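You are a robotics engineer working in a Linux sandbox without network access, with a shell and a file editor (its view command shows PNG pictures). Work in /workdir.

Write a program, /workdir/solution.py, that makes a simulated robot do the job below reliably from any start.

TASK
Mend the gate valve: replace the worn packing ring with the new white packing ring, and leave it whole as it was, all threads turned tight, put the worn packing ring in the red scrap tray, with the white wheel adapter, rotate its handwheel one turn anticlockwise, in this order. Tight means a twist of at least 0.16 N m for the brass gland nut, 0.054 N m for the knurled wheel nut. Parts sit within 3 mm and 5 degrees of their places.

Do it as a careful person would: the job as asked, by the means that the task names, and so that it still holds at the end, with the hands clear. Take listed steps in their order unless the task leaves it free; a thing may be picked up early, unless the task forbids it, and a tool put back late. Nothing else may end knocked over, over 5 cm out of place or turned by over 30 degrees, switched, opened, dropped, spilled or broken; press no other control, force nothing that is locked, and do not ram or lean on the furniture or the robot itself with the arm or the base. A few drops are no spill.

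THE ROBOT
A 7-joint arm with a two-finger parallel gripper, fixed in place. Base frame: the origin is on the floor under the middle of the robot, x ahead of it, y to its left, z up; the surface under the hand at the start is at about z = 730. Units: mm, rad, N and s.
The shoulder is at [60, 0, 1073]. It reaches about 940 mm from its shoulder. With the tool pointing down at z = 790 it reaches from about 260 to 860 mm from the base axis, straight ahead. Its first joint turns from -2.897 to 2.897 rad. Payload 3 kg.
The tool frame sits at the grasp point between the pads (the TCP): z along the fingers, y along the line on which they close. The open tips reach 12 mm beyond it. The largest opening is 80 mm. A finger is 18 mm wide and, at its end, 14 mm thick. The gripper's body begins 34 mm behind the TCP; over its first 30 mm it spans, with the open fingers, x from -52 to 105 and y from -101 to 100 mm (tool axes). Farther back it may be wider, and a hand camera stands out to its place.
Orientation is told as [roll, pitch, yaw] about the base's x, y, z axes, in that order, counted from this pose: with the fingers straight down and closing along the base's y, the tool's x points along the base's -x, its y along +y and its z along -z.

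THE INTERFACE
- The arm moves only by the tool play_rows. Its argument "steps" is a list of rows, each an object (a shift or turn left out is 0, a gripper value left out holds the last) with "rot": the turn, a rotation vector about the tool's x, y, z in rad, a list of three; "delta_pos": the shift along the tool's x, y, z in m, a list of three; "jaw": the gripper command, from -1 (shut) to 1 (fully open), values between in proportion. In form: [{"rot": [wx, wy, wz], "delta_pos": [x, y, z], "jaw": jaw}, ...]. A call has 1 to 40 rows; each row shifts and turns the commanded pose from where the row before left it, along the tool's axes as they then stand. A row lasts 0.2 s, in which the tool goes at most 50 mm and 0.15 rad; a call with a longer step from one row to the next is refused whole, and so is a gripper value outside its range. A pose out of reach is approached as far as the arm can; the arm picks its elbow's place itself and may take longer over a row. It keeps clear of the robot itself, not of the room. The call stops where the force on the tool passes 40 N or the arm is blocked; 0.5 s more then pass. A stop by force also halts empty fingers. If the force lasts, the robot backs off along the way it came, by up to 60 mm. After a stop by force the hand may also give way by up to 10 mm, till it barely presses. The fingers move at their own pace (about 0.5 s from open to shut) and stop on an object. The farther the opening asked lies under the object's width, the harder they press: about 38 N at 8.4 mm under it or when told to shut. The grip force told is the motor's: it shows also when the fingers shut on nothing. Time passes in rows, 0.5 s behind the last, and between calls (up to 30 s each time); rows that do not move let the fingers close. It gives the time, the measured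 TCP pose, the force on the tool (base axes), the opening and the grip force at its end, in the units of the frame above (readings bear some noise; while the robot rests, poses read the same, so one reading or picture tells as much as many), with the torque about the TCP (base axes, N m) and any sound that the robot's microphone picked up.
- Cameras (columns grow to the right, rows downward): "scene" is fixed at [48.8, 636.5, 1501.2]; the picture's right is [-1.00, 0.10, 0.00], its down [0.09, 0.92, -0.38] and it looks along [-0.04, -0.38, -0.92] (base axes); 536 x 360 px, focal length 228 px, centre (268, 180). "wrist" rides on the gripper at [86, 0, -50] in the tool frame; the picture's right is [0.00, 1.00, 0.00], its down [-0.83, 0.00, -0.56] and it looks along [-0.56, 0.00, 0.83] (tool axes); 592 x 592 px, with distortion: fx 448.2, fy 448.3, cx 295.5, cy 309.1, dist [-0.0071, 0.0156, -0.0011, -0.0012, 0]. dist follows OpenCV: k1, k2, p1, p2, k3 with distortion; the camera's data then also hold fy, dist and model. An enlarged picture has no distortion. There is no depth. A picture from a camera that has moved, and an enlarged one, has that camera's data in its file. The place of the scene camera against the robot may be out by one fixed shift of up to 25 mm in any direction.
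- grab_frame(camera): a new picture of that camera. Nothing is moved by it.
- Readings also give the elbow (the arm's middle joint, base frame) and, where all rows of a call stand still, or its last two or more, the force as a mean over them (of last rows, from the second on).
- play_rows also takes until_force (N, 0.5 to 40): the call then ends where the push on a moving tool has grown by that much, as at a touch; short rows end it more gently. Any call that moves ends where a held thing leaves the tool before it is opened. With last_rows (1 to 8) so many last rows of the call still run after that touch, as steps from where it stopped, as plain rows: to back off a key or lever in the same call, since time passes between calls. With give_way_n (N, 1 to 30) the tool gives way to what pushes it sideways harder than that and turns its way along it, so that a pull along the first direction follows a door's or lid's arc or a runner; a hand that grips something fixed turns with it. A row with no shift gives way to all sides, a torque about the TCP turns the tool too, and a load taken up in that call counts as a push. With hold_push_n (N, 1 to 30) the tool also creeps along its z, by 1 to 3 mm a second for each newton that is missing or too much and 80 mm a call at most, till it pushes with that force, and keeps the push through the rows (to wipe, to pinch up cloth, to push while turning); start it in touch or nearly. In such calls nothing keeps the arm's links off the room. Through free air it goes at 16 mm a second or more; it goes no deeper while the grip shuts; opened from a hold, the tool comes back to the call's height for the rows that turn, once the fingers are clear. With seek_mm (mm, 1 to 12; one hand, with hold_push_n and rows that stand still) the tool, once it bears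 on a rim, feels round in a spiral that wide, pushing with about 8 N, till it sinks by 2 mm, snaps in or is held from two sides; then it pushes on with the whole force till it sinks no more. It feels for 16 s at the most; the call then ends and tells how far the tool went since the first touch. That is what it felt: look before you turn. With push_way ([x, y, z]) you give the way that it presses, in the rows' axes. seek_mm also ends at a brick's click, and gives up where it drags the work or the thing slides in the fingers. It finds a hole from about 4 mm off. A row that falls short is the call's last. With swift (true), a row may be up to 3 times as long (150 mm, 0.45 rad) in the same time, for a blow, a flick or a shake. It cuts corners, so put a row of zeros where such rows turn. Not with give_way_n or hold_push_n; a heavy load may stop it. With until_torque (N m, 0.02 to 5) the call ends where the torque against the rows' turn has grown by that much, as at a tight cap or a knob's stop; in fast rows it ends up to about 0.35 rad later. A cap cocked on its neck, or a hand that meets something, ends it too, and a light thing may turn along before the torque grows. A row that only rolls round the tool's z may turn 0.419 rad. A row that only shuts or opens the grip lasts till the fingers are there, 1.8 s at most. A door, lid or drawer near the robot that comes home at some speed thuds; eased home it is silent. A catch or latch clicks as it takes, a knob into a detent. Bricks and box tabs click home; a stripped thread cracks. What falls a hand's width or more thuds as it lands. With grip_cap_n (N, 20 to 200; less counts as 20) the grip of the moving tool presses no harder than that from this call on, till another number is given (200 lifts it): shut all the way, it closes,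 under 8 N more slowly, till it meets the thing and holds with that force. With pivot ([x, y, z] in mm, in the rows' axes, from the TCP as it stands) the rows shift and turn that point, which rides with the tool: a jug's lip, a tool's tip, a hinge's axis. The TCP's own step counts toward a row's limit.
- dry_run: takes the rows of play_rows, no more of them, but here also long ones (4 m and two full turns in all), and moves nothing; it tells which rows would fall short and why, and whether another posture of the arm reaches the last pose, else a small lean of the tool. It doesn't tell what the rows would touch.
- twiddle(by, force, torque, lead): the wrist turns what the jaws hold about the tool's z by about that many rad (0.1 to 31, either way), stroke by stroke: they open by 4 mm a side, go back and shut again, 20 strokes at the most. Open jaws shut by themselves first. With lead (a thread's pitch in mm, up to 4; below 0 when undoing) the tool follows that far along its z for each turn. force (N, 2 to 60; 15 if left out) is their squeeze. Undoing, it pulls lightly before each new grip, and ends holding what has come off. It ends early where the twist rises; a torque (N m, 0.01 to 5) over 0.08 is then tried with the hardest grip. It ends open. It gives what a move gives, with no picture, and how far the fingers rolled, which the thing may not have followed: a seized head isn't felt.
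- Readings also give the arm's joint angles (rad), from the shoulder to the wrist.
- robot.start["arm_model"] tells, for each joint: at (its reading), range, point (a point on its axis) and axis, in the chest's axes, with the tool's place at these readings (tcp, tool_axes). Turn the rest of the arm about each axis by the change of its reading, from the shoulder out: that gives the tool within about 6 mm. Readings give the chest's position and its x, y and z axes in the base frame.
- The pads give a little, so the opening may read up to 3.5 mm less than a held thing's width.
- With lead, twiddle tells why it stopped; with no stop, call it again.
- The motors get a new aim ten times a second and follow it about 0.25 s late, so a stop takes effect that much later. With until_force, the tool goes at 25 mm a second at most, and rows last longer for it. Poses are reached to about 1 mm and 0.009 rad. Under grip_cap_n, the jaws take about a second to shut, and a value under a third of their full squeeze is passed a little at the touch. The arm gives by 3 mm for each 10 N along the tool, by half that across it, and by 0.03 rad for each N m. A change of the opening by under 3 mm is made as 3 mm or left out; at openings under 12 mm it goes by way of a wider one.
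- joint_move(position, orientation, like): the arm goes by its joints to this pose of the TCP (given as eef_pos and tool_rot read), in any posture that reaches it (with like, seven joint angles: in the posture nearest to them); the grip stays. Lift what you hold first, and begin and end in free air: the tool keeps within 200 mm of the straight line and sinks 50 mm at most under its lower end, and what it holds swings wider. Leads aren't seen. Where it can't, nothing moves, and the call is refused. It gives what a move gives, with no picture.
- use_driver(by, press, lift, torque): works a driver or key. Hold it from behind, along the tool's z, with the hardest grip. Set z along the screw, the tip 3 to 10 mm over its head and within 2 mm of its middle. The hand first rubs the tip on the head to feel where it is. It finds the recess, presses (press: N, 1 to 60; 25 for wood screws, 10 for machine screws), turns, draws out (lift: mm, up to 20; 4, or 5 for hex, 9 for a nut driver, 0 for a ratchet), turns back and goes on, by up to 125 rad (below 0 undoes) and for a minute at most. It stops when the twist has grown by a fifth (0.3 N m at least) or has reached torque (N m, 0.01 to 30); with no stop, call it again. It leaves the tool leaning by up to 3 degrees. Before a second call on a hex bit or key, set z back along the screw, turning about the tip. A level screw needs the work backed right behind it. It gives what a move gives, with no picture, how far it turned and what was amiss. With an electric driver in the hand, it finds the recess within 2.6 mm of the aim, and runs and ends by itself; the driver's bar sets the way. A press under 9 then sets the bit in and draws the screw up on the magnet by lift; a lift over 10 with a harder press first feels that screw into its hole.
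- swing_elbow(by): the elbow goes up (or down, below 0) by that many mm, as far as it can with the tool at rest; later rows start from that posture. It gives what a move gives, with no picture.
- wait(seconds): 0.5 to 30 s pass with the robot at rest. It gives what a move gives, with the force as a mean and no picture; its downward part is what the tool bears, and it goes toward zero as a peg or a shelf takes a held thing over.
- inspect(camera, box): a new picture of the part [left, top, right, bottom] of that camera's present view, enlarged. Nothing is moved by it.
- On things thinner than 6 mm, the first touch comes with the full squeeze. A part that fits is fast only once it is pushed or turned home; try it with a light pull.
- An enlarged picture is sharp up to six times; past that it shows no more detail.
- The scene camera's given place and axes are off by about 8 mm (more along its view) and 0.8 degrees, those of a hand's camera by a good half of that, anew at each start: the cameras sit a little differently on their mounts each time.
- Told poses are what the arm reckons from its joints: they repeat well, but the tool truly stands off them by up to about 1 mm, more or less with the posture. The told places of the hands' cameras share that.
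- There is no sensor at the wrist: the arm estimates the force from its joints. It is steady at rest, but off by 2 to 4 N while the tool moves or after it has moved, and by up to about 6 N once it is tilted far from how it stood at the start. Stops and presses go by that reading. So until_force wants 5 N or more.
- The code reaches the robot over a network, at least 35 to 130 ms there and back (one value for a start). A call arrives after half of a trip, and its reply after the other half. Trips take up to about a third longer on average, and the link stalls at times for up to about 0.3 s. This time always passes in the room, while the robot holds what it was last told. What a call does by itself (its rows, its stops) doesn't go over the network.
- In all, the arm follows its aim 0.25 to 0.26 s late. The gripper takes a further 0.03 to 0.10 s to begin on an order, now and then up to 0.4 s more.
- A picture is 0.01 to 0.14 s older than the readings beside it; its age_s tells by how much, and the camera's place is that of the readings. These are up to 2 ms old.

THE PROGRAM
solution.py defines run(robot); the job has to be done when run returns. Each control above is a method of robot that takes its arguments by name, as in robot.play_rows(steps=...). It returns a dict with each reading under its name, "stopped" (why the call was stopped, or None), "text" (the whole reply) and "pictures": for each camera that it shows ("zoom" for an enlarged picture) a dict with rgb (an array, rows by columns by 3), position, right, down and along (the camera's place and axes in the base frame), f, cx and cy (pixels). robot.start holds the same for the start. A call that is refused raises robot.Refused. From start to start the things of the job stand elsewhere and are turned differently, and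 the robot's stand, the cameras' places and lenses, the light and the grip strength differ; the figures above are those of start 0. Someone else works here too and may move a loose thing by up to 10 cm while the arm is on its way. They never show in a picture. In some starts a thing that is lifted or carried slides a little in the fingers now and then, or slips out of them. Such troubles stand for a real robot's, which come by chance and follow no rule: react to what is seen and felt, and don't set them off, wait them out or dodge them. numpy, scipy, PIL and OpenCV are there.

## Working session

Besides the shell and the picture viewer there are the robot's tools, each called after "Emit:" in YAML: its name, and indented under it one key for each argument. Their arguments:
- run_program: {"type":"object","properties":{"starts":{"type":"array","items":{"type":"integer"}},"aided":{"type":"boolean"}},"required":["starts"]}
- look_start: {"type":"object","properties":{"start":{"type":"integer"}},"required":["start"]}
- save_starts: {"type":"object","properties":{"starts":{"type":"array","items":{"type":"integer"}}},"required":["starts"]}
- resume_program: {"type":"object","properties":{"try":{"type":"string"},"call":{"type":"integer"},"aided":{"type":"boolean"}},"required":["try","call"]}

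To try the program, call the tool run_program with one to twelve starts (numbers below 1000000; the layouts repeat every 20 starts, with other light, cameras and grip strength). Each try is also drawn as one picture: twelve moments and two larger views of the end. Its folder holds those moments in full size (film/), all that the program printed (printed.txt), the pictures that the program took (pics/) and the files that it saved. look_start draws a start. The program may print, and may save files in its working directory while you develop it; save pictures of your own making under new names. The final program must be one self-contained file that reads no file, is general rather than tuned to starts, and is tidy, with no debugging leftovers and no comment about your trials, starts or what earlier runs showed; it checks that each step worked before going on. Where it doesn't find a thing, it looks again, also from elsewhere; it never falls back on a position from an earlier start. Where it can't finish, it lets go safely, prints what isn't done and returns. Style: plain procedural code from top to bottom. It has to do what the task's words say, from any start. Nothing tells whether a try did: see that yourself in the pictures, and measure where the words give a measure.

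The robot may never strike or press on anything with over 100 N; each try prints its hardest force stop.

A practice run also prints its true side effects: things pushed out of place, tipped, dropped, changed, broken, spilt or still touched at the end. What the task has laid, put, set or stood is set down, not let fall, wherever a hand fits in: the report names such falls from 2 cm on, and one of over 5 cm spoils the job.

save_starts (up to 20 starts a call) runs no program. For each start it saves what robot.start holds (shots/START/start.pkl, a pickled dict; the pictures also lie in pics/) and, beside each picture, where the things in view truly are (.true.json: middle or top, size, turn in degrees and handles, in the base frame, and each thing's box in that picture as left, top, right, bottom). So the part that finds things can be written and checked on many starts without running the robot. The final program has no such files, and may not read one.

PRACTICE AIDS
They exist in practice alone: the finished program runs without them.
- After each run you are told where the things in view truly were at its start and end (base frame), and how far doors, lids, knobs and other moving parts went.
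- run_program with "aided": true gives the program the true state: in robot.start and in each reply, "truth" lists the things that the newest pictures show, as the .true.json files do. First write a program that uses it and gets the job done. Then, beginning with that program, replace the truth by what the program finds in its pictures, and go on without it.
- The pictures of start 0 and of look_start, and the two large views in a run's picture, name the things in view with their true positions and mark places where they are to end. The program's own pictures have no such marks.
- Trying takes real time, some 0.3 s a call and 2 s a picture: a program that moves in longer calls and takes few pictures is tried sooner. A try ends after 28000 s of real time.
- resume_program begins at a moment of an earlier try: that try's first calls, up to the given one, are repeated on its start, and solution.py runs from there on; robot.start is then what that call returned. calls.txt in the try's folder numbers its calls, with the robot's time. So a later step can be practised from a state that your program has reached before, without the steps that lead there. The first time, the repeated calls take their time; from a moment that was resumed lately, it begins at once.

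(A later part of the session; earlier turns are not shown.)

View /workdir/tmp/W.png

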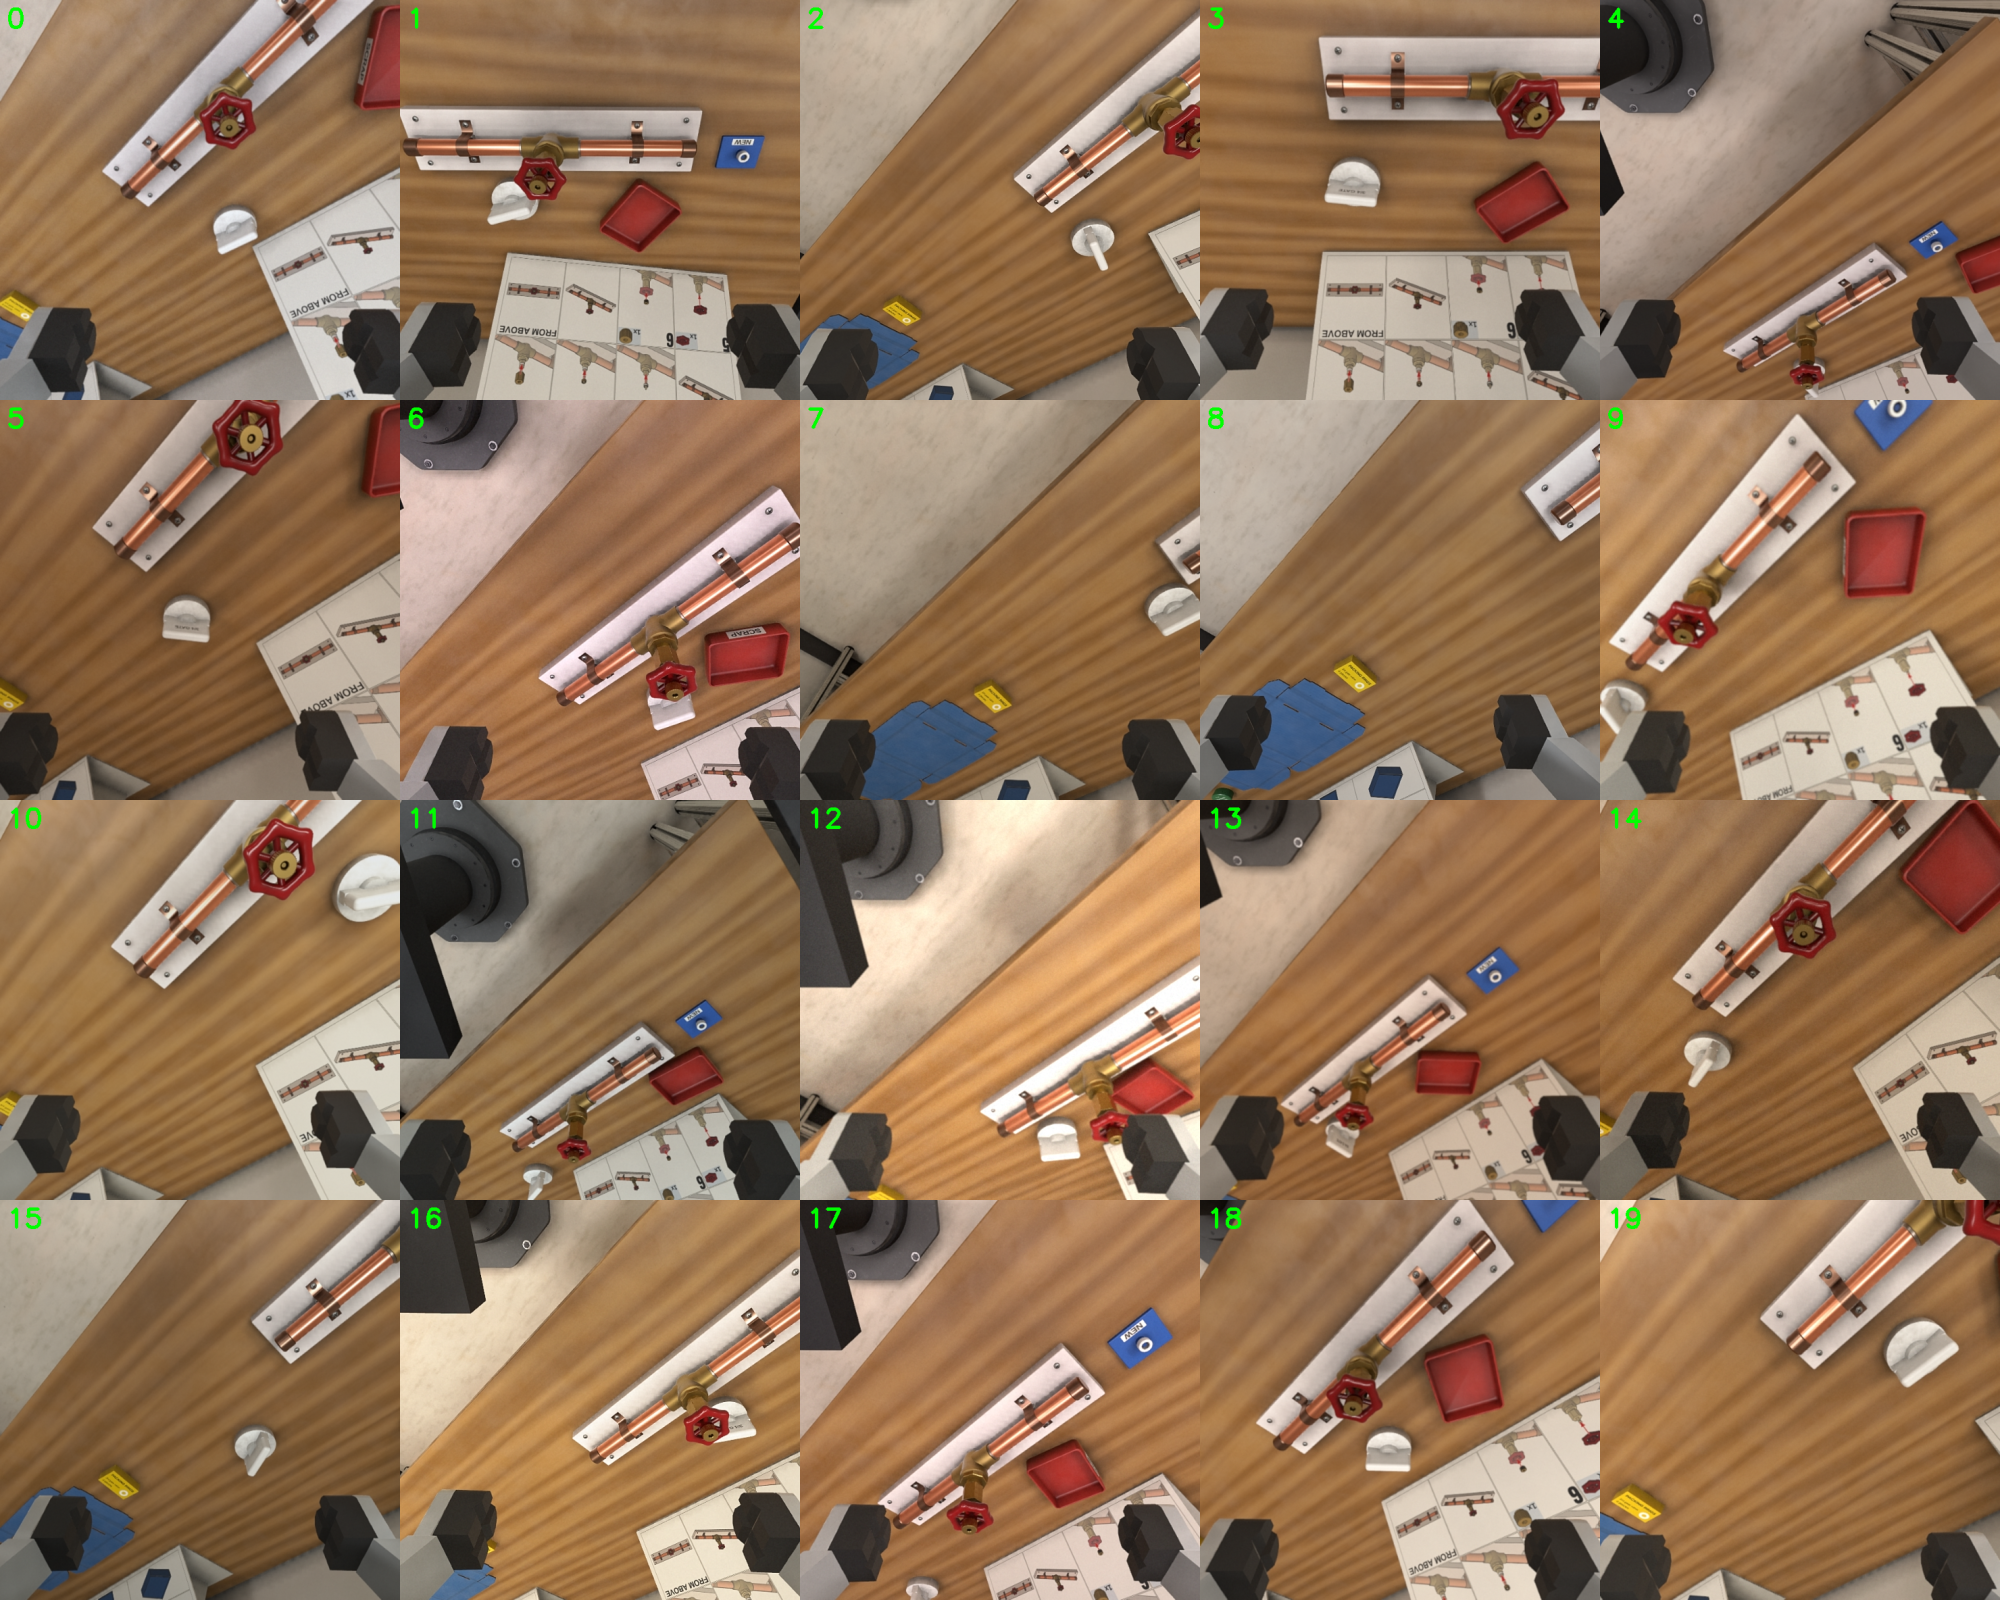

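View /workdir/tmp/S.png

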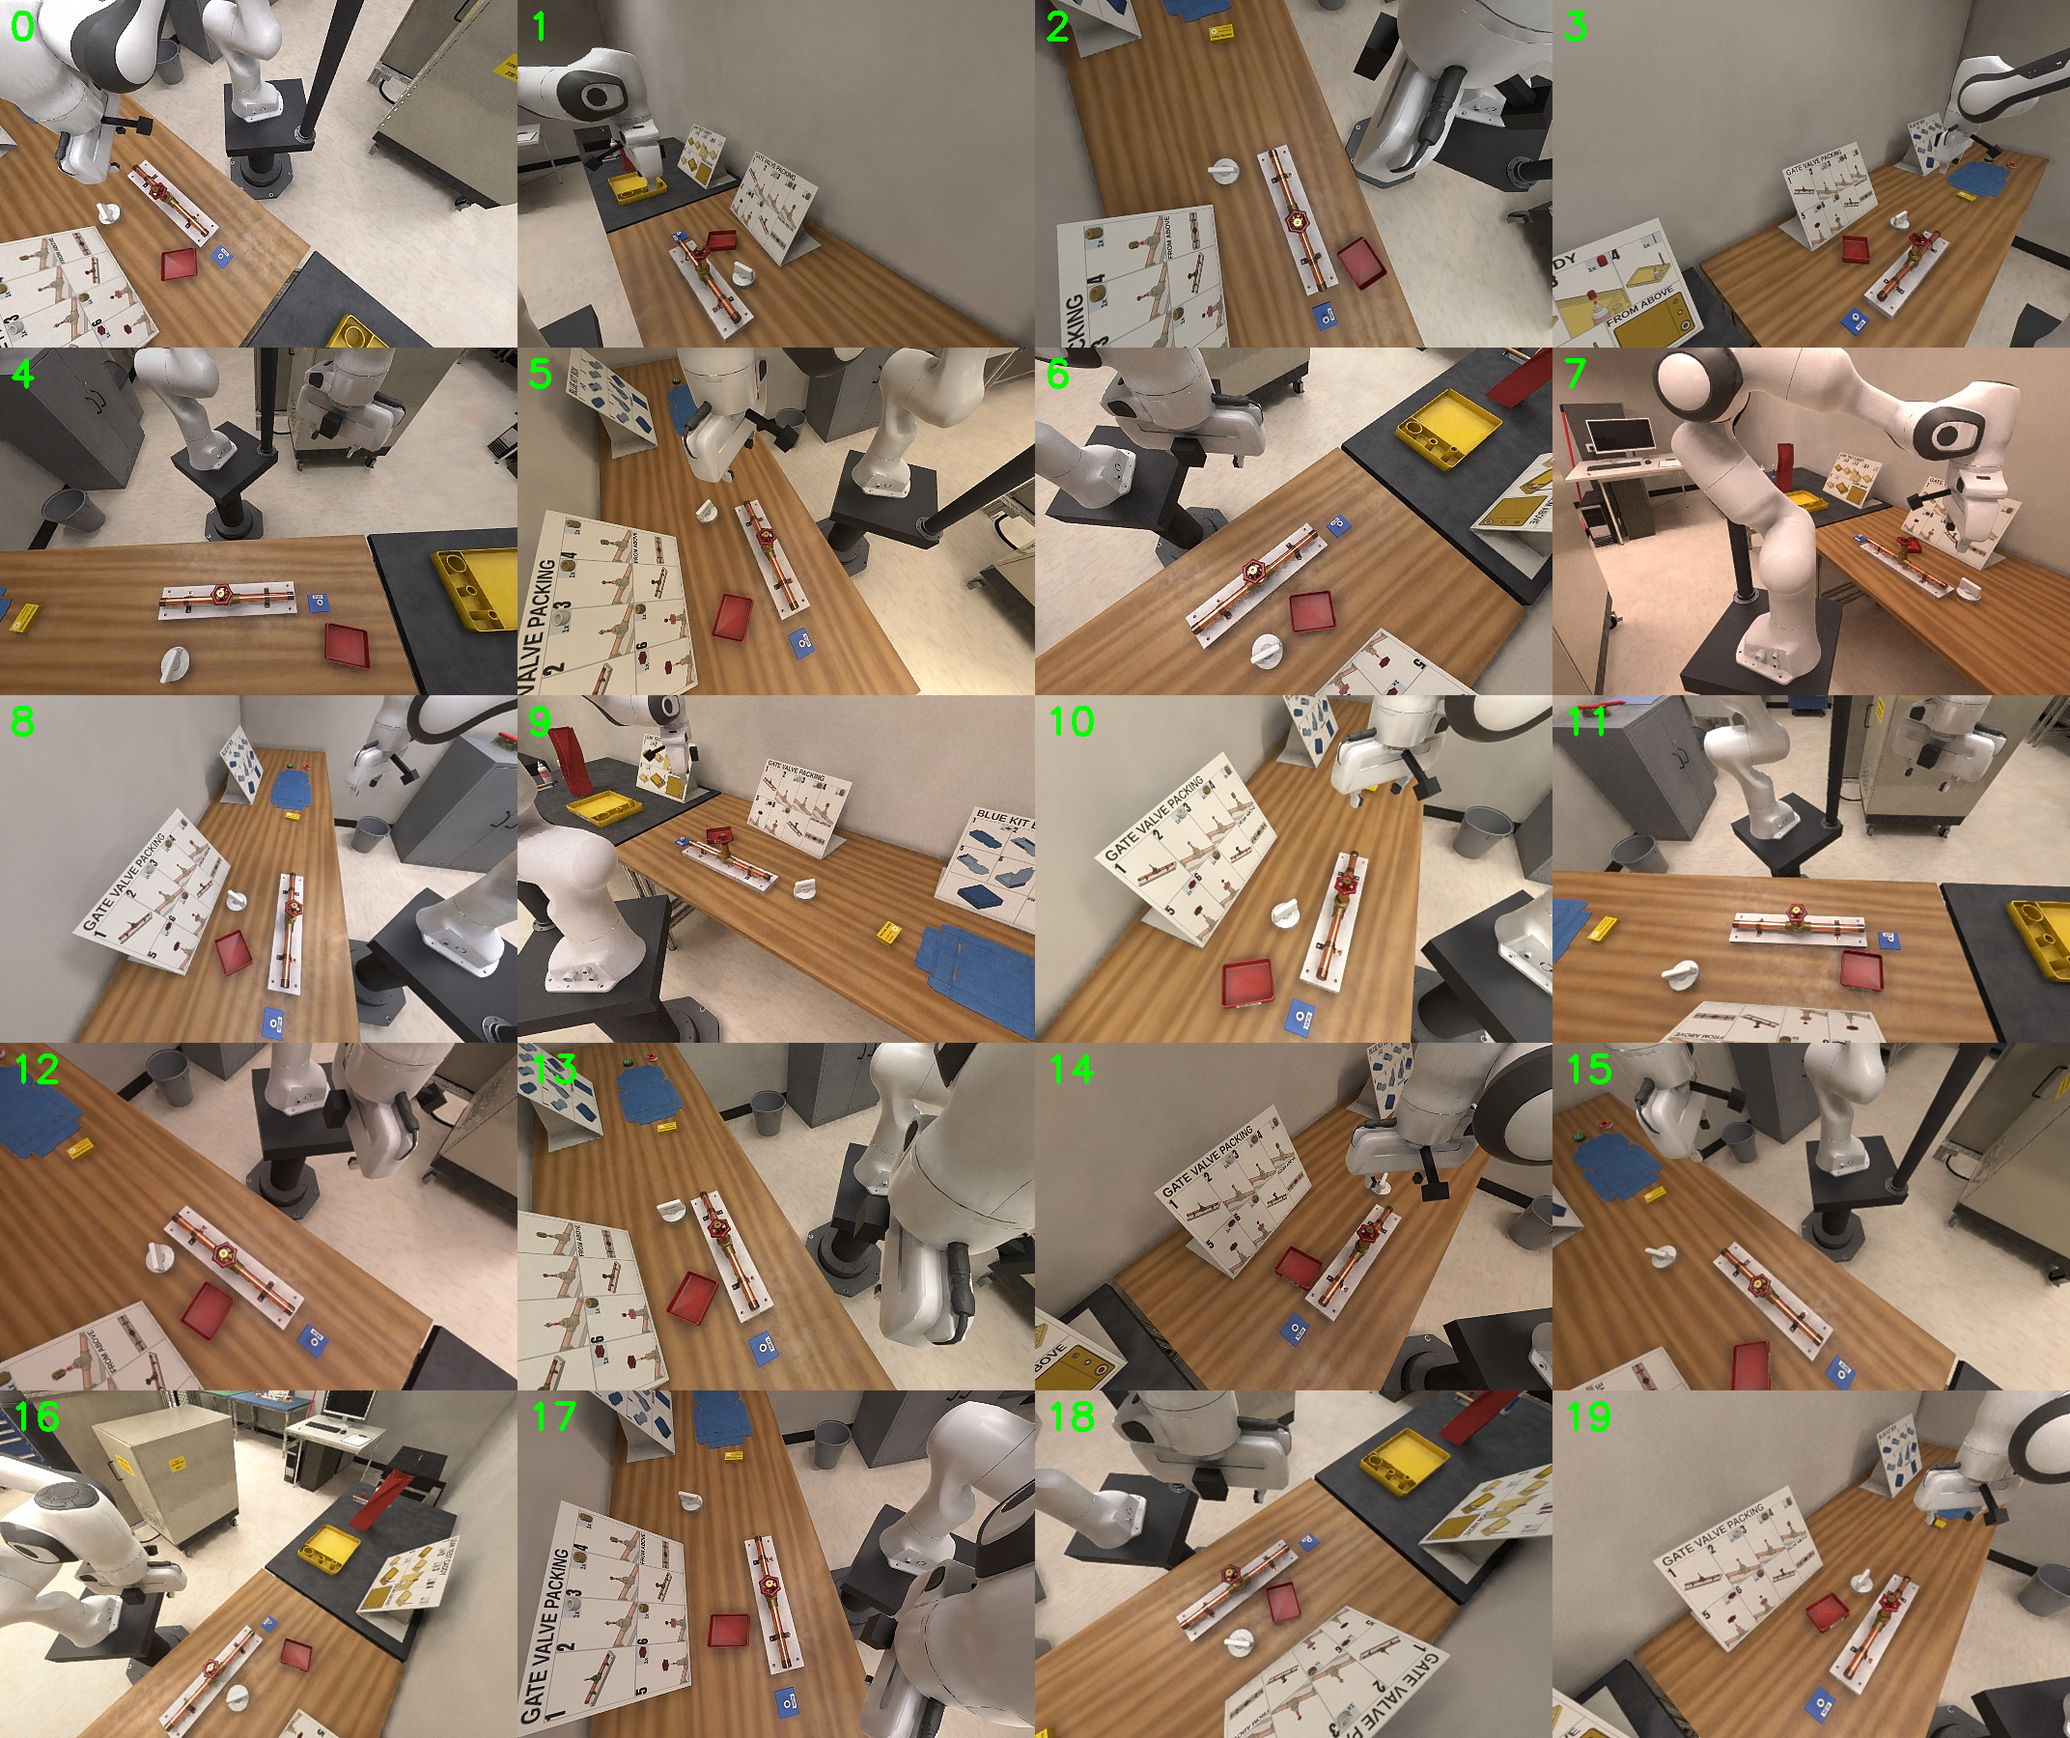

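```bash
cd /workdir; cat > tmp/lib0.py <<'E'
import numpy as np, cv2, pickle
from scipy.spatial.transform import Rotation as Rot
R0=np.diag([-1.,1.,-1.])
def rot_of(rpy): return Rot.from_euler('xyz',rpy).as_matrix()@R0
def down(yaw,pitch=0.,roll=0.): return rot_of([roll,pitch,yaw])
S={}
def note(r):
    S['r']=r; S['p']=np.array(r['eef_pos'],float); S['R']=rot_of(r['tool_rot']); return r
def rows_to(p0,Ra,p1,Rb,step=40.,turn=0.13,jaw=None):
    rv=Rot.from_matrix(Ra.T@Rb).as_rotvec()
    n=max(1,int(np.ceil(max(np.linalg.norm(p1-p0)/step,np.linalg.norm(rv)/turn))))
    rows=[];R=Ra.copy()
    for i in range(n):
        row={'delta_pos':(R.T@(p1-p0)/n/1000).tolist(),'rot':(rv/n).tolist()}
        if jaw is not None: row['jaw']=jaw
        rows.append(row); R=R@Rot.from_rotvec(rv/n).as_matrix()
    return rows
def move(robot,p,R=None,step=40.,jaw=None,**kw):
    R=S['R'] if R is None else R
    rows=rows_to(S['p'],S['R'],np.array(p,float),R,step,jaw=jaw)
    while rows:
        r=note(robot.play_rows(steps=rows[:40],**kw)); rows=rows[40:]
        if r['stopped']: print('stopped',r['stopped']); break
    return r
def show(tag,r):
    print('--',tag); print(r['text'])
def brief(tag,r):
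    print(tag,'t',r['time'],'p',r['eef_pos'],'rot',r['tool_rot'],'F',r['contact_force'],'T',r['ft_torque'],'w',r['width'],'g',r['grip_force'],'stop',r['stopped'])
E
cat tmp/lib0.py > solution.py; cat >> solution.py <<'E'
def run(robot):
    note(robot.start)
    r=move(robot,[520,-53,1000],down(0,-0.6)); show('a',r); print(r.keys(), r['pictures'].keys())
    r=robot.grab_frame(camera='wrist'); show('grab',r); print(r.keys())
    r=robot.inspect(camera='wrist',box=[100,100,500,500]); show('insp',r); print({k:v for k,v in r['pictures']['zoom'].items() if k!='rgb'},r['pictures']['zoom']['rgb'].shape)
    r=move(robot,[580,-53,980],down(0,-0.6)); show('a',r)
    r=robot.grab_frame(camera='wrist')
    for b in ([0,0,296,296],[296,0,592,296],[0,200,296,496],[296,200,592,496]):
        robot.inspect(camera='wrist',box=b)
    r=move(robot,[445,-20,1000],down(0)); brief('a',r)
    r=move(robot,[445,-20,905],down(0)); brief('a',r)
    r=robot.grab_frame(camera='wrist')
    robot.inspect(camera='wrist',box=[200,250,400,450])
    r=move(robot,[380,-20,905],down(0,-0.5)); brief('a',r)
    r=move(robot,[380,-20,860],down(0,-0.5)); brief('a',r)
    r=robot.grab_frame(camera='wrist')
    robot.inspect(camera='wrist',box=[170,170,420,420])
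    r=move(robot,[380,-20,950],down(0)); brief('a',r)
    r=move(robot,[465,250,950],down(0)); brief('a',r)
    r=move(robot,[465,250,800],down(0)); brief('a',r)
    r=robot.grab_frame(camera='wrist')
    robot.inspect(camera='wrist',box=[200,250,400,450])
    r=move(robot,[420,250,780],down(0,-0.5)); brief('a',r)
    r=robot.grab_frame(camera='wrist')
    robot.inspect(camera='wrist',box=[200,250,400,450])
    r=move(robot,[465,250,950],down(0)); brief('a',r)
    r=move(robot,[583,-197,950],down(0)); brief('a',r)
    r=move(robot,[583,-197,840],down(0)); brief('a',r)
    r=robot.grab_frame(camera='wrist')
    r=move(robot,[510,-197,800],down(0,-0.6)); brief('a',r)
    r=robot.grab_frame(camera='wrist')
E
```

```text
(no output)
```

Emit:
run_program:
  starts: [3]
  aided: true

```text
start 3: the program ran to its end; ended at 29 s after 31 calls; force stops 0; side effects: none; picture: runs/003_start3/film.png
truly, at the start (base frame, mm): white packing ring middle [465.0, 250.0, 748.0], turned -90.0 degrees; brass gland nut middle [445.0, -20.0, 824.0], turned -90.0 degrees; red practice handwheel middle [445.0, -20.0, 855.0], turned -90.0 degrees; knurled wheel nut middle [445.0, -20.0, 866.0], turned -90.0 degrees; red scrap tray top [617.0, 48.0, 734.0], turned 130.0 degrees; white wheel adapter middle [583.0, -197.0, 760.0], turned -97.0 degrees; brass valve stem middle [445.0, -20.0, 839.0], turned to -0.0 degrees (shut 0.0, open 1440.0); red scrap tray middle [617.0, 48.0, 743.0], turned 130.0 degrees; leaflet middle [816.0, -53.0, 863.0], turned -90.0 degrees
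truly, at the end (base frame, mm): white packing ring middle [465.0, 250.0, 748.0], turned -90.0 degrees; brass gland nut middle [445.0, -20.0, 824.0], turned -90.0 degrees; red practice handwheel middle [445.0, -20.0, 855.0], turned -90.0 degrees; knurled wheel nut middle [445.0, -20.0, 866.0], turned -90.0 degrees; red scrap tray top [617.0, 48.0, 734.0], turned 130.0 degrees; white wheel adapter middle [583.0, -197.0, 760.0], turned -97.0 degrees; red scrap tray middle [617.0, 48.0, 743.0], turned 130.0 degrees; leaflet middle [816.0, -53.0, 863.0], turned -90.0 degrees
truly, parts that move: brass valve stem turns from 0 (shut) to 1440 (open) degrees: -0 at the start, -0 to -0 on the way, -0 at the end
pos', 'tool_rot', 'contact_force', 'ft_torque', 'width', 'grip_force', 'joint angles', 'elbow', "joints allow a turn about the tool's z of", 'chest position', 'chest axes', 'truth', 'pictures']) dict_keys([])
-- grab
taken
dict_keys(['stopped', 'text', 'taken', 'truth', 'pictures'])
-- insp
1.48 times; it has an f, cx and cy of its own
{'position': array([421.2, -52.4, 992.4]), 'right': array([0.0015, 1.    , 0.002 ]), 'down': array([ 0.3653, -0.0024,  0.9309]), 'along': array([ 9.309e-01, -7.000e-04, -3.653e-01]), 'f': 662.4, 'cx': 288.7, 'cy': 308.7, 'age_s': 0.065} (592, 592, 3)
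-- a
time: 3.1
eef_pos: [580.0, -52.8, 980.1]
tool_rot: [-0.004, -0.6, 0.005]
contact_force: [1.4, 1.6, -1.3]
ft_torque: [-0.03, 0.11, 0.0]
width: 80.1
grip_force: 0.1
joint angles: [0.522, -0.042, -0.504, 2.606, 0.723, -0.04, -0.724]
elbow: [131.1, -4.9, 1392.1]
joints allow a turn about the tool's z of: [2.793, -4.538]
chest position: [0.3, 0.2, 1072.9]
chest axes: [[1.0, 0.0, -0.0002], [0.0, 1.0, -0.0001], [0.0002, 0.0001, 1.0]]
a t 5.8 p [444.7, -20.1, 1000.0] rot [0.002, 0.0, -0.004] F [-0.1, -0.4, 0.5] T [0.2, -0.03, 0.1] w 80.1 g 0.1 stop None
a t 7.1 p [444.7, -19.9, 905.2] rot [0.003, 0.004, -0.003] F [1.1, 0.0, 1.0] T [0.01, 0.08, 0.03] w 80.1 g 0.1 stop None
a t 10.8 p [379.2, -20.1, 905.0] rot [-0.007, -0.505, 0.009] F [1.4, -0.5, -1.5] T [0.0, 0.1, 0.12] w 80.1 g 0.1 stop None
a t 12.0 p [380.7, -19.7, 859.6] rot [0.0, -0.497, -0.004] F [2.1, 0.3, 0.2] T [-0.11, 0.27, 0.05] w 80.1 g 0.2 stop None
a t 14.9 p [379.2, -20.6, 950.1] rot [0.002, 0.0, 0.001] F [0.4, 0.4, 0.7] T [-0.06, -0.04, -0.03] w 80.1 g 0.0 stop None
a t 17.1 p [464.5, 250.6, 949.5] rot [0.0, 0.0, 0.001] F [0.4, -0.1, -1.2] T [0.14, -0.01, 0.0] w 80.1 g 0.0 stop None
a t 18.6 p [465.2, 249.2, 800.4] rot [0.004, 0.0, 0.001] F [-0.3, -0.7, 0.3] T [0.11, -0.07, 0.06] w 80.1 g 0.1 stop None
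a t 20.2 p [421.4, 249.8, 780.4] rot [-0.005, -0.505, -0.002] F [1.8, 0.1, 1.1] T [-0.04, 0.18, 0.1] w 80.1 g 0.0 stop None
a t 22.8 p [464.9, 250.5, 949.3] rot [-0.002, 0.005, 0.002] F [-0.3, -0.3, 0.5] T [-0.01, -0.06, -0.1] w 80.1 g 0.0 stop None
a t 25.8 p [584.7, -196.0, 948.0] rot [0.005, 0.002, 0.009] F [-0.7, 0.7, 0.6] T [-0.02, -0.04, 0.15] w 80.1 g 0.1 stop None
a t 27.0 p [582.4, -198.0, 840.0] rot [-0.002, -0.002, -0.004] F [0.2, 0.4, 0.3] T [0.02, -0.03, 0.01] w 80.1 g 0.1 stop None
a t 28.9 p [510.5, -195.8, 800.6] rot [0.004, -0.6, -0.002] F [0.7, 1.0, -0.6] T [-0.02, 0.01, 0.11] w 80.1 g 0.0 stop None
```

```bash
cd /workdir; ls runs/003_start3 runs/003_start3/pics; cat runs/003_start3/calls.txt | cut -c1-200; head -30 runs/003_start3/printed.txt
```

```text
runs/003_start3:
calls.txt
film
film.png
pics
printed.txt
solution.py

runs/003_start3/pics:
000_scene.json
000_scene.png
000_wrist.json
000_wrist.png
002_wrist.json
002_wrist.png
003_zoom.json
003_zoom.png
005_wrist.json
005_wrist.png
006_zoom.json
006_zoom.png
007_zoom.json
007_zoom.png
008_zoom.json
008_zoom.png
009_zoom.json
009_zoom.png
013_wrist.json
013_wrist.png
014_zoom.json
014_zoom.png
018_wrist.json
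018_wrist.png
019_zoom.json
019_zoom.png
024_wrist.json
024_wrist.png
025_zoom.json
025_zoom.png
027_wrist.json
027_wrist.png
028_zoom.json
028_zoom.png
033_wrist.json
033_wrist.png
036_wrist.json
036_wrist.png
1 1.7 s play_rows
2 1.8 s grab_frame
3 1.9 s inspect
4 3.1 s play_rows
5 3.2 s grab_frame
6 3.3 s inspect
7 3.4 s inspect
8 3.6 s inspect
9 3.7 s inspect
10 5.8 s play_rows
11 7.1 s play_rows
12 7.2 s grab_frame
13 7.3 s inspect
14 10.8 s play_rows
15 12.0 s play_rows
16 12.1 s grab_frame
17 12.2 s inspect
18 14.9 s play_rows
19 17.1 s play_rows
20 18.6 s play_rows
21 18.6 s grab_frame
22 18.8 s inspect
23 20.2 s play_rows
24 20.3 s grab_frame
25 20.4 s inspect
26 22.8 s play_rows
27 25.8 s play_rows
28 27.0 s play_rows
29 27.1 s grab_frame
30 28.9 s play_rows
31 29.0 s grab_frame
-- a
time: 1.7
eef_pos: [520.6, -53.1, 1000.0]
tool_rot: [0.004, -0.601, -0.003]
contact_force: [2.3, 1.6, 0.4]
ft_torque: [-0.09, 0.23, 0.12]
width: 80.1
grip_force: 0.0
joint angles: [0.096, -0.271, -0.154, 2.82, 0.365, -0.012, -0.428]
elbow: [55.8, -13.1, 1398.9]
joints allow a turn about the tool's z of: [3.142, -4.538]
chest position: [0.2, -0.1, 1072.9]
chest axes: [[1.0, 0.0, -0.0001], [0.0, 1.0, 0.0001], [0.0001, -0.0001, 1.0]]
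dict_keys(['stopped', 'text', 'time', 'eef_pos', 'tool_rot', 'contact_force', 'ft_torque', 'width', 'grip_force', 'joint angles', 'elbow', "joints allow a turn about the tool's z of", 'chest position', 'chest axes', 'truth', 'pictures']) dict_keys([])
-- grab
taken
dict_keys(['stopped', 'text', 'taken', 'truth', 'pictures'])
-- insp
1.48 times; it has an f, cx and cy of its own
{'position': array([421.2, -52.4, 992.4]), 'right': array([0.0015, 1.    , 0.002 ]), 'down': array([ 0.3653, -0.0024,  0.9309]), 'along': array([ 9.309e-01, -7.000e-04, -3.653e-01]), 'f': 662.4, 'cx': 288.7, 'cy': 308.7, 'age_s': 0.065} (592, 592, 3)
-- a
time: 3.1
eef_pos: [580.0, -52.8, 980.1]
tool_rot: [-0.004, -0.6, 0.005]
contact_force: [1.4, 1.6, -1.3]
ft_torque: [-0.03, 0.11, 0.0]
width: 80.1
grip_force: 0.1
joint angles: [0.522, -0.042, -0.504, 2.606, 0.723, -0.04, -0.724]
elbow: [131.1, -4.9, 1392.1]
```

```bash
cd /workdir; cat > tmp/mont.py <<'E'
import sys,cv2,numpy as np,os
# usage: mont.py out cols size files...
out,cols,size=sys.argv[1],int(sys.argv[2]),int(sys.argv[3]); ims=[]
for f in sys.argv[4:]:
    a=cv2.imread(f); s=size/max(a.shape[:2]); a=cv2.resize(a,None,fx=s,fy=s,interpolation=cv2.INTER_AREA if s<1 else cv2.INTER_CUBIC)
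    b=np.zeros((size,size,3),np.uint8); b[:a.shape[0],:a.shape[1]]=a[:size,:size]
    p=f.split('/'); cv2.putText(b,(p[1] if len(p)>2 else '')+' '+os.path.basename(f)[:-4],(4,14),0,0.45,(0,255,0),1); ims.append(b)
while len(ims)%cols: ims.append(np.zeros_like(ims[0]))
cv2.imwrite(out,np.vstack([np.hstack(ims[i:i+cols]) for i in range(0,len(ims),cols)]))
E
P=runs/003_start3/pics; python3 tmp/mont.py tmp/a.png 2 700 $P/002_wrist.png $P/005_wrist.png $P/006_zoom.png $P/007_zoom.png; python3 tmp/mont.py tmp/b.png 3 592 $P/013_wrist.png $P/014_zoom.png $P/018_wrist.png $P/019_zoom.png $P/024_wrist.png $P/025_zoom.png $P/028_zoom.png $P/033_wrist.png $P/036_wrist.png
```

```text
(no output)
```

View /workdir/tmp/a.png

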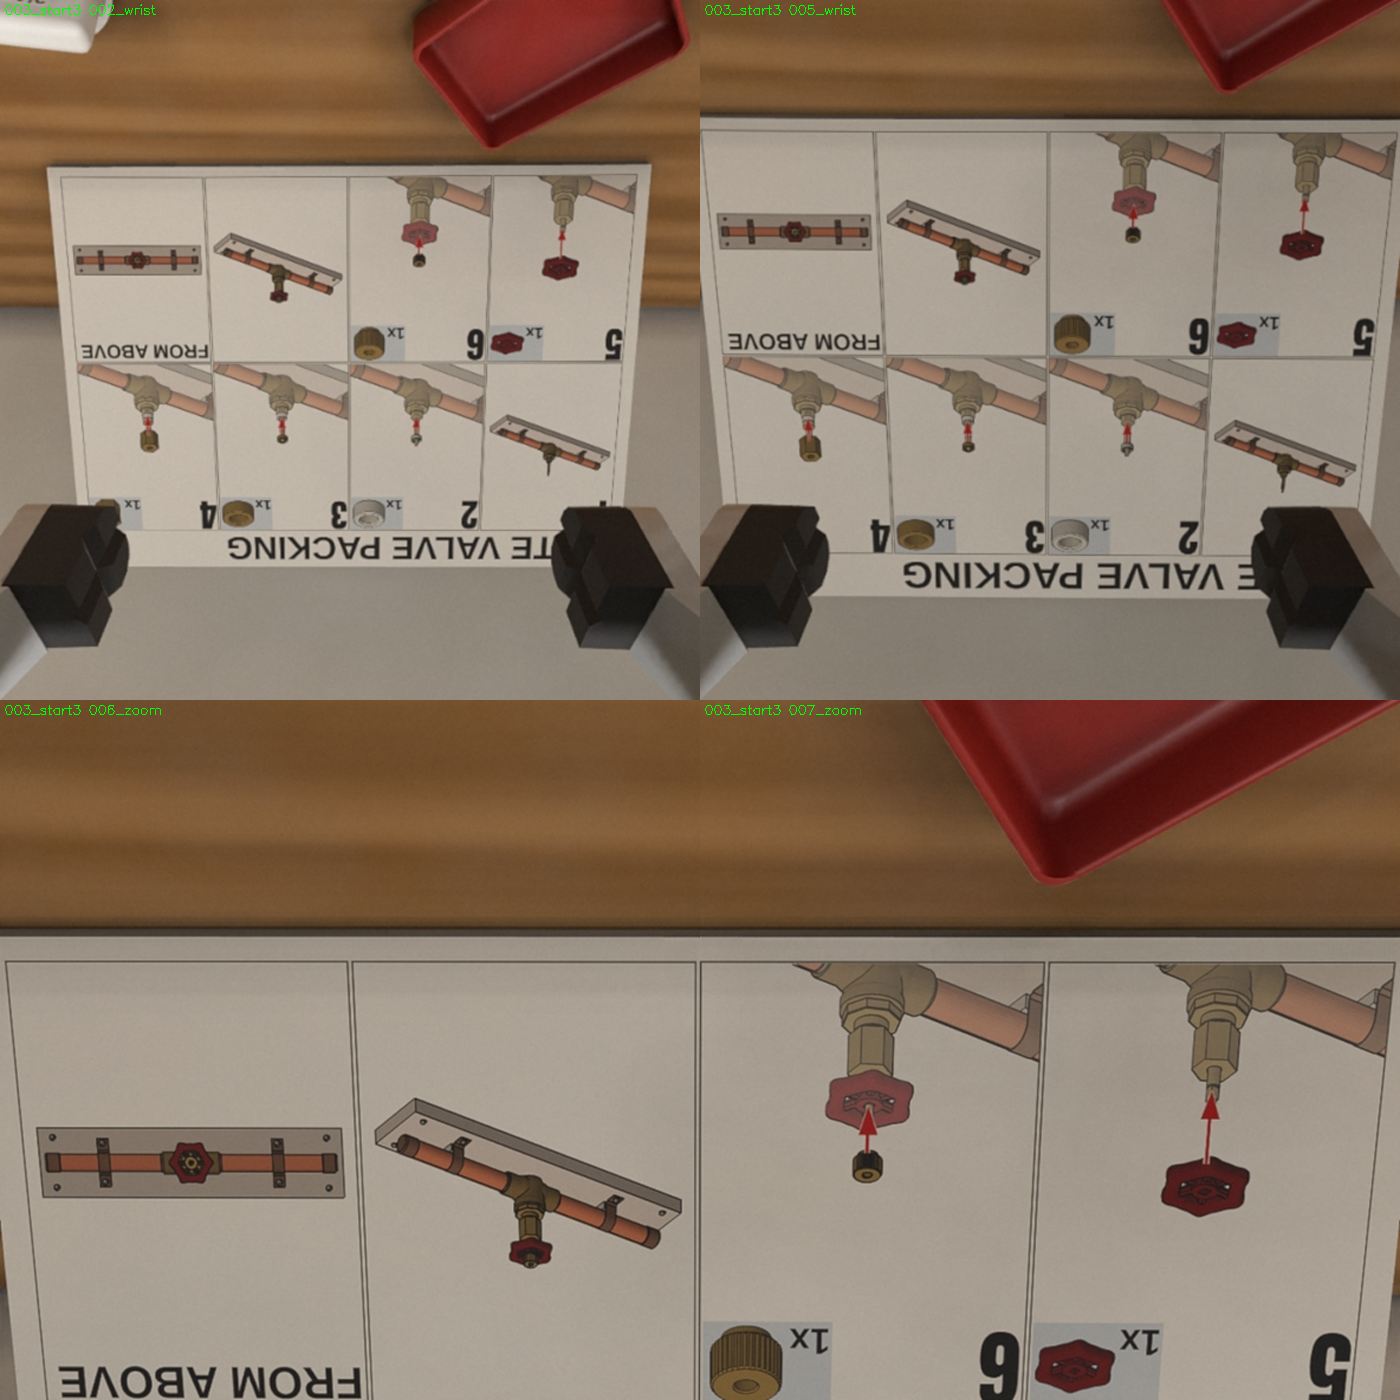

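View /workdir/tmp/b.png

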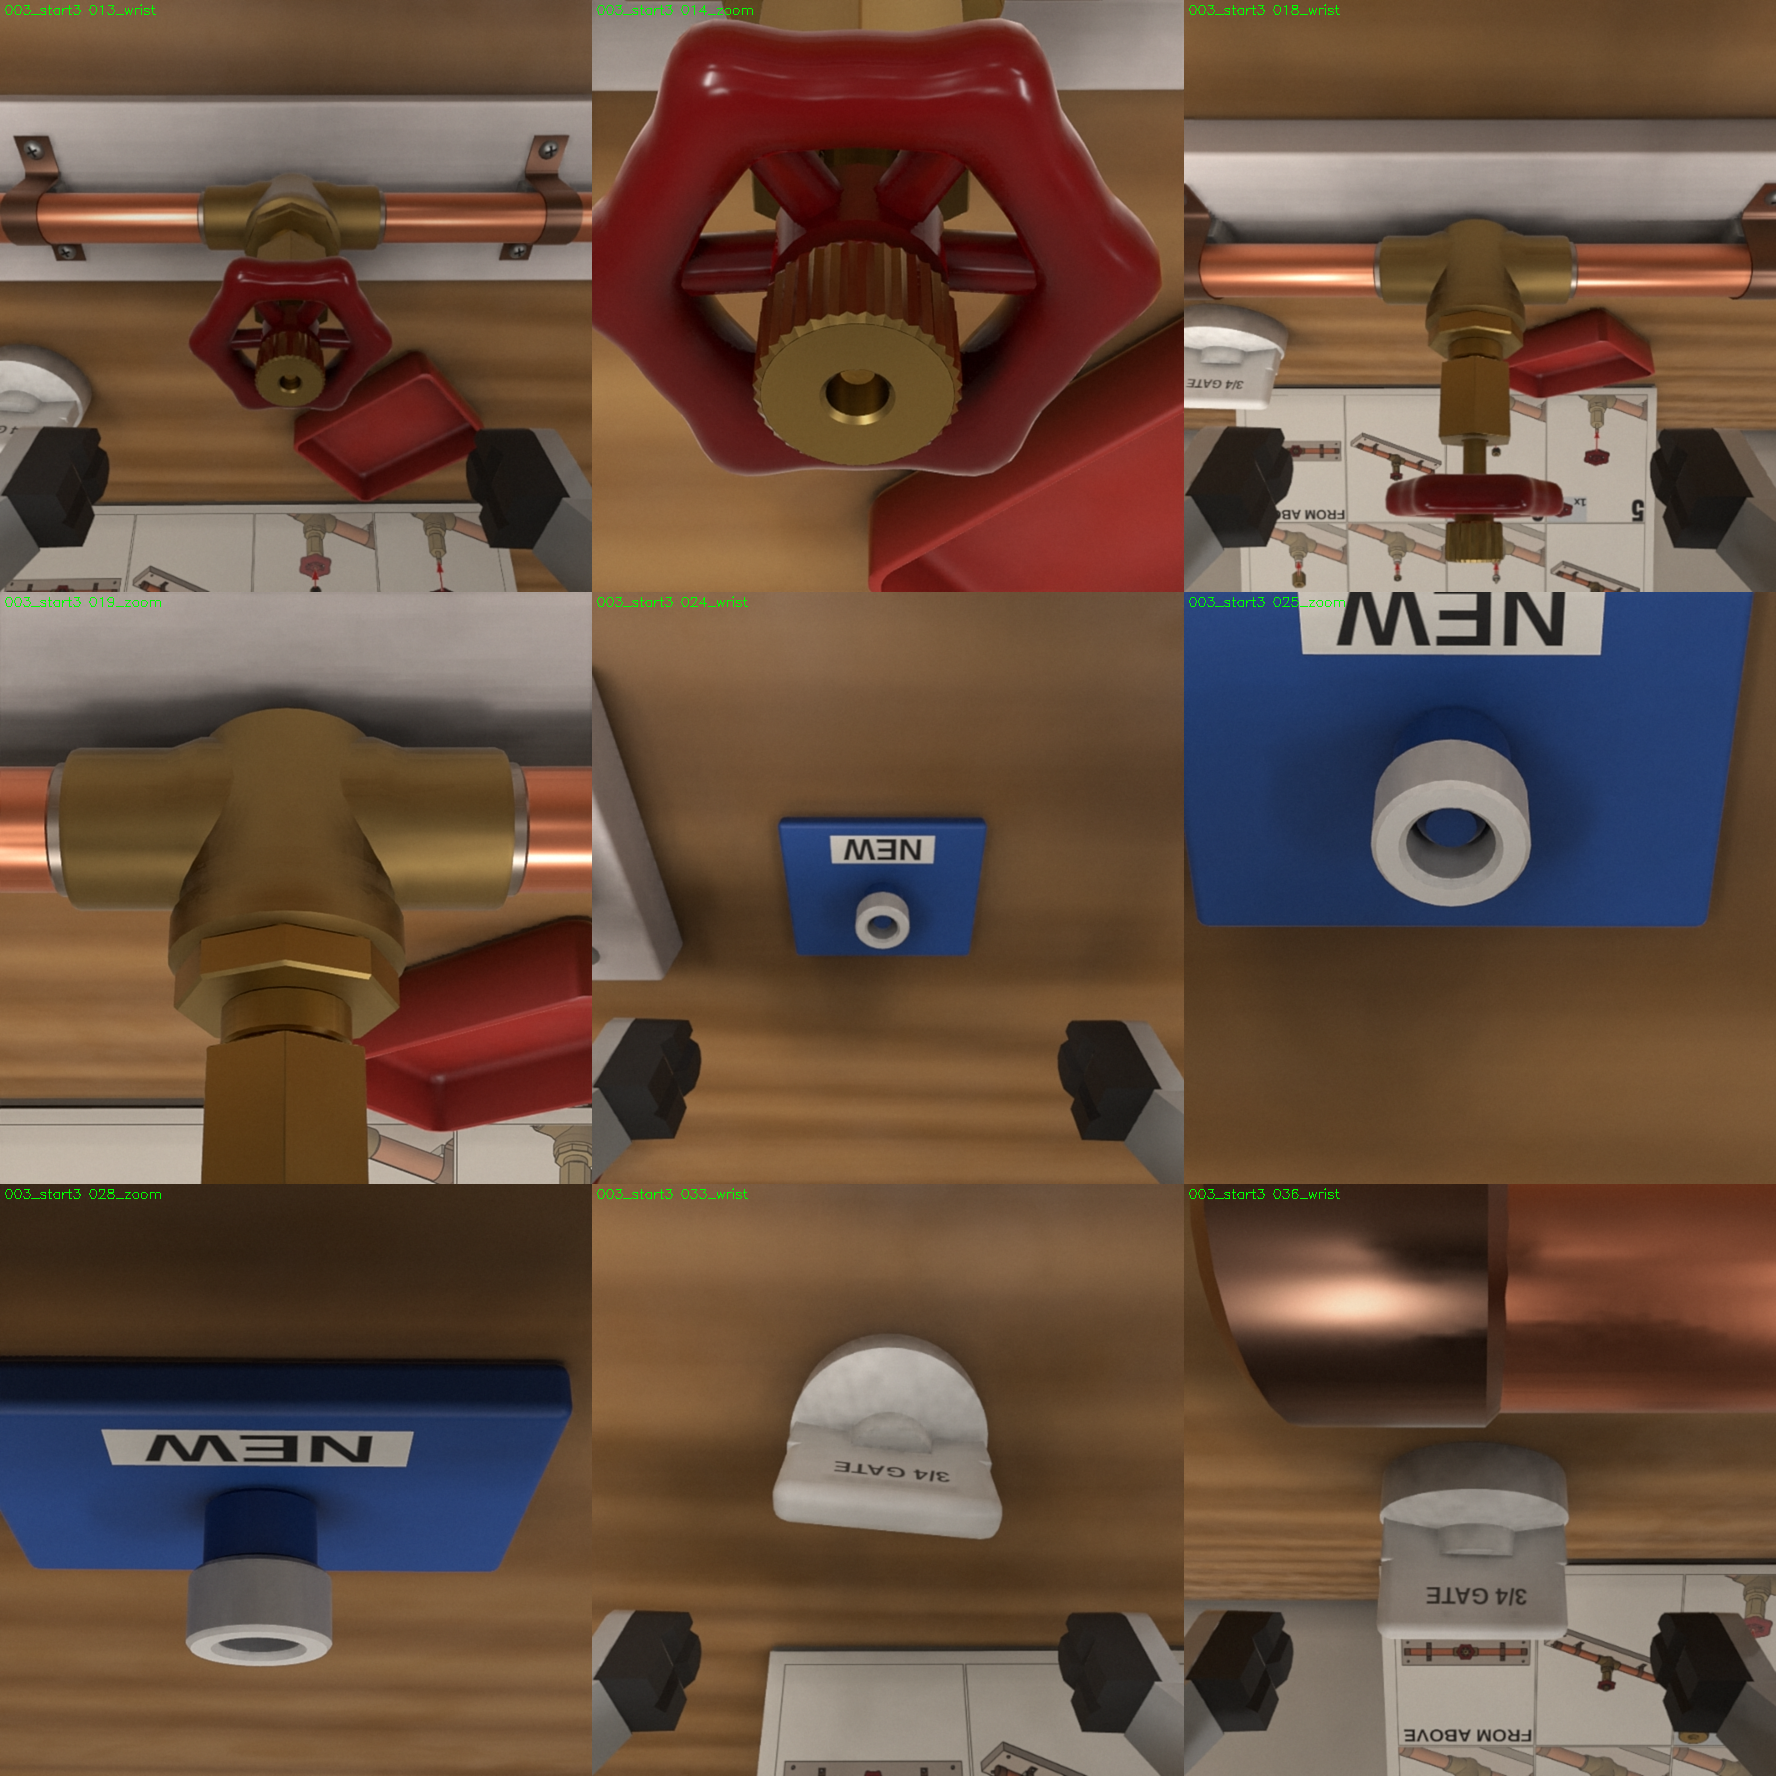

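```bash
cd /workdir; cat >> tmp/lib0.py <<'E'
def truth(r,names=None):
    for t in r.get('truth',[]):
        if names is None or any(n in t['name'] for n in names):
            print('     T',{k:v for k,v in t.items() if k not in('box',)})
def jaw(w): return float(np.clip(w/40.-1,-1,1))
def grip(robot,w,**kw):
    return note(robot.play_rows(steps=[{'jaw':jaw(w)}],**kw))
def snap(robot,box=None):
    r=robot.grab_frame(camera='wrist') if box is None else robot.inspect(camera='wrist',box=box)
    return r
E
cat tmp/lib0.py > solution.py; cat >> solution.py <<'E'
def run(robot):
    note(robot.start)
    V=np.array([445,-20.])
    r=move(robot,[*V,920],down(0)); brief('a',r)
    r=grip(robot,0); brief('shut',r); snap(robot); snap(robot,[200,400,392,592])
    r=grip(robot,30); brief('open',r); snap(robot,[200,400,392,592])
    r=move(robot,[*V,875],down(0),step=10); brief('a',r)
    snap(robot,[200,400,392,592])
    r=note(robot.twiddle(by=-31,force=20,lead=-0.8)); show('tw',r); 
    r=snap(robot); truth(r)
E
```

```text
(no output)
```

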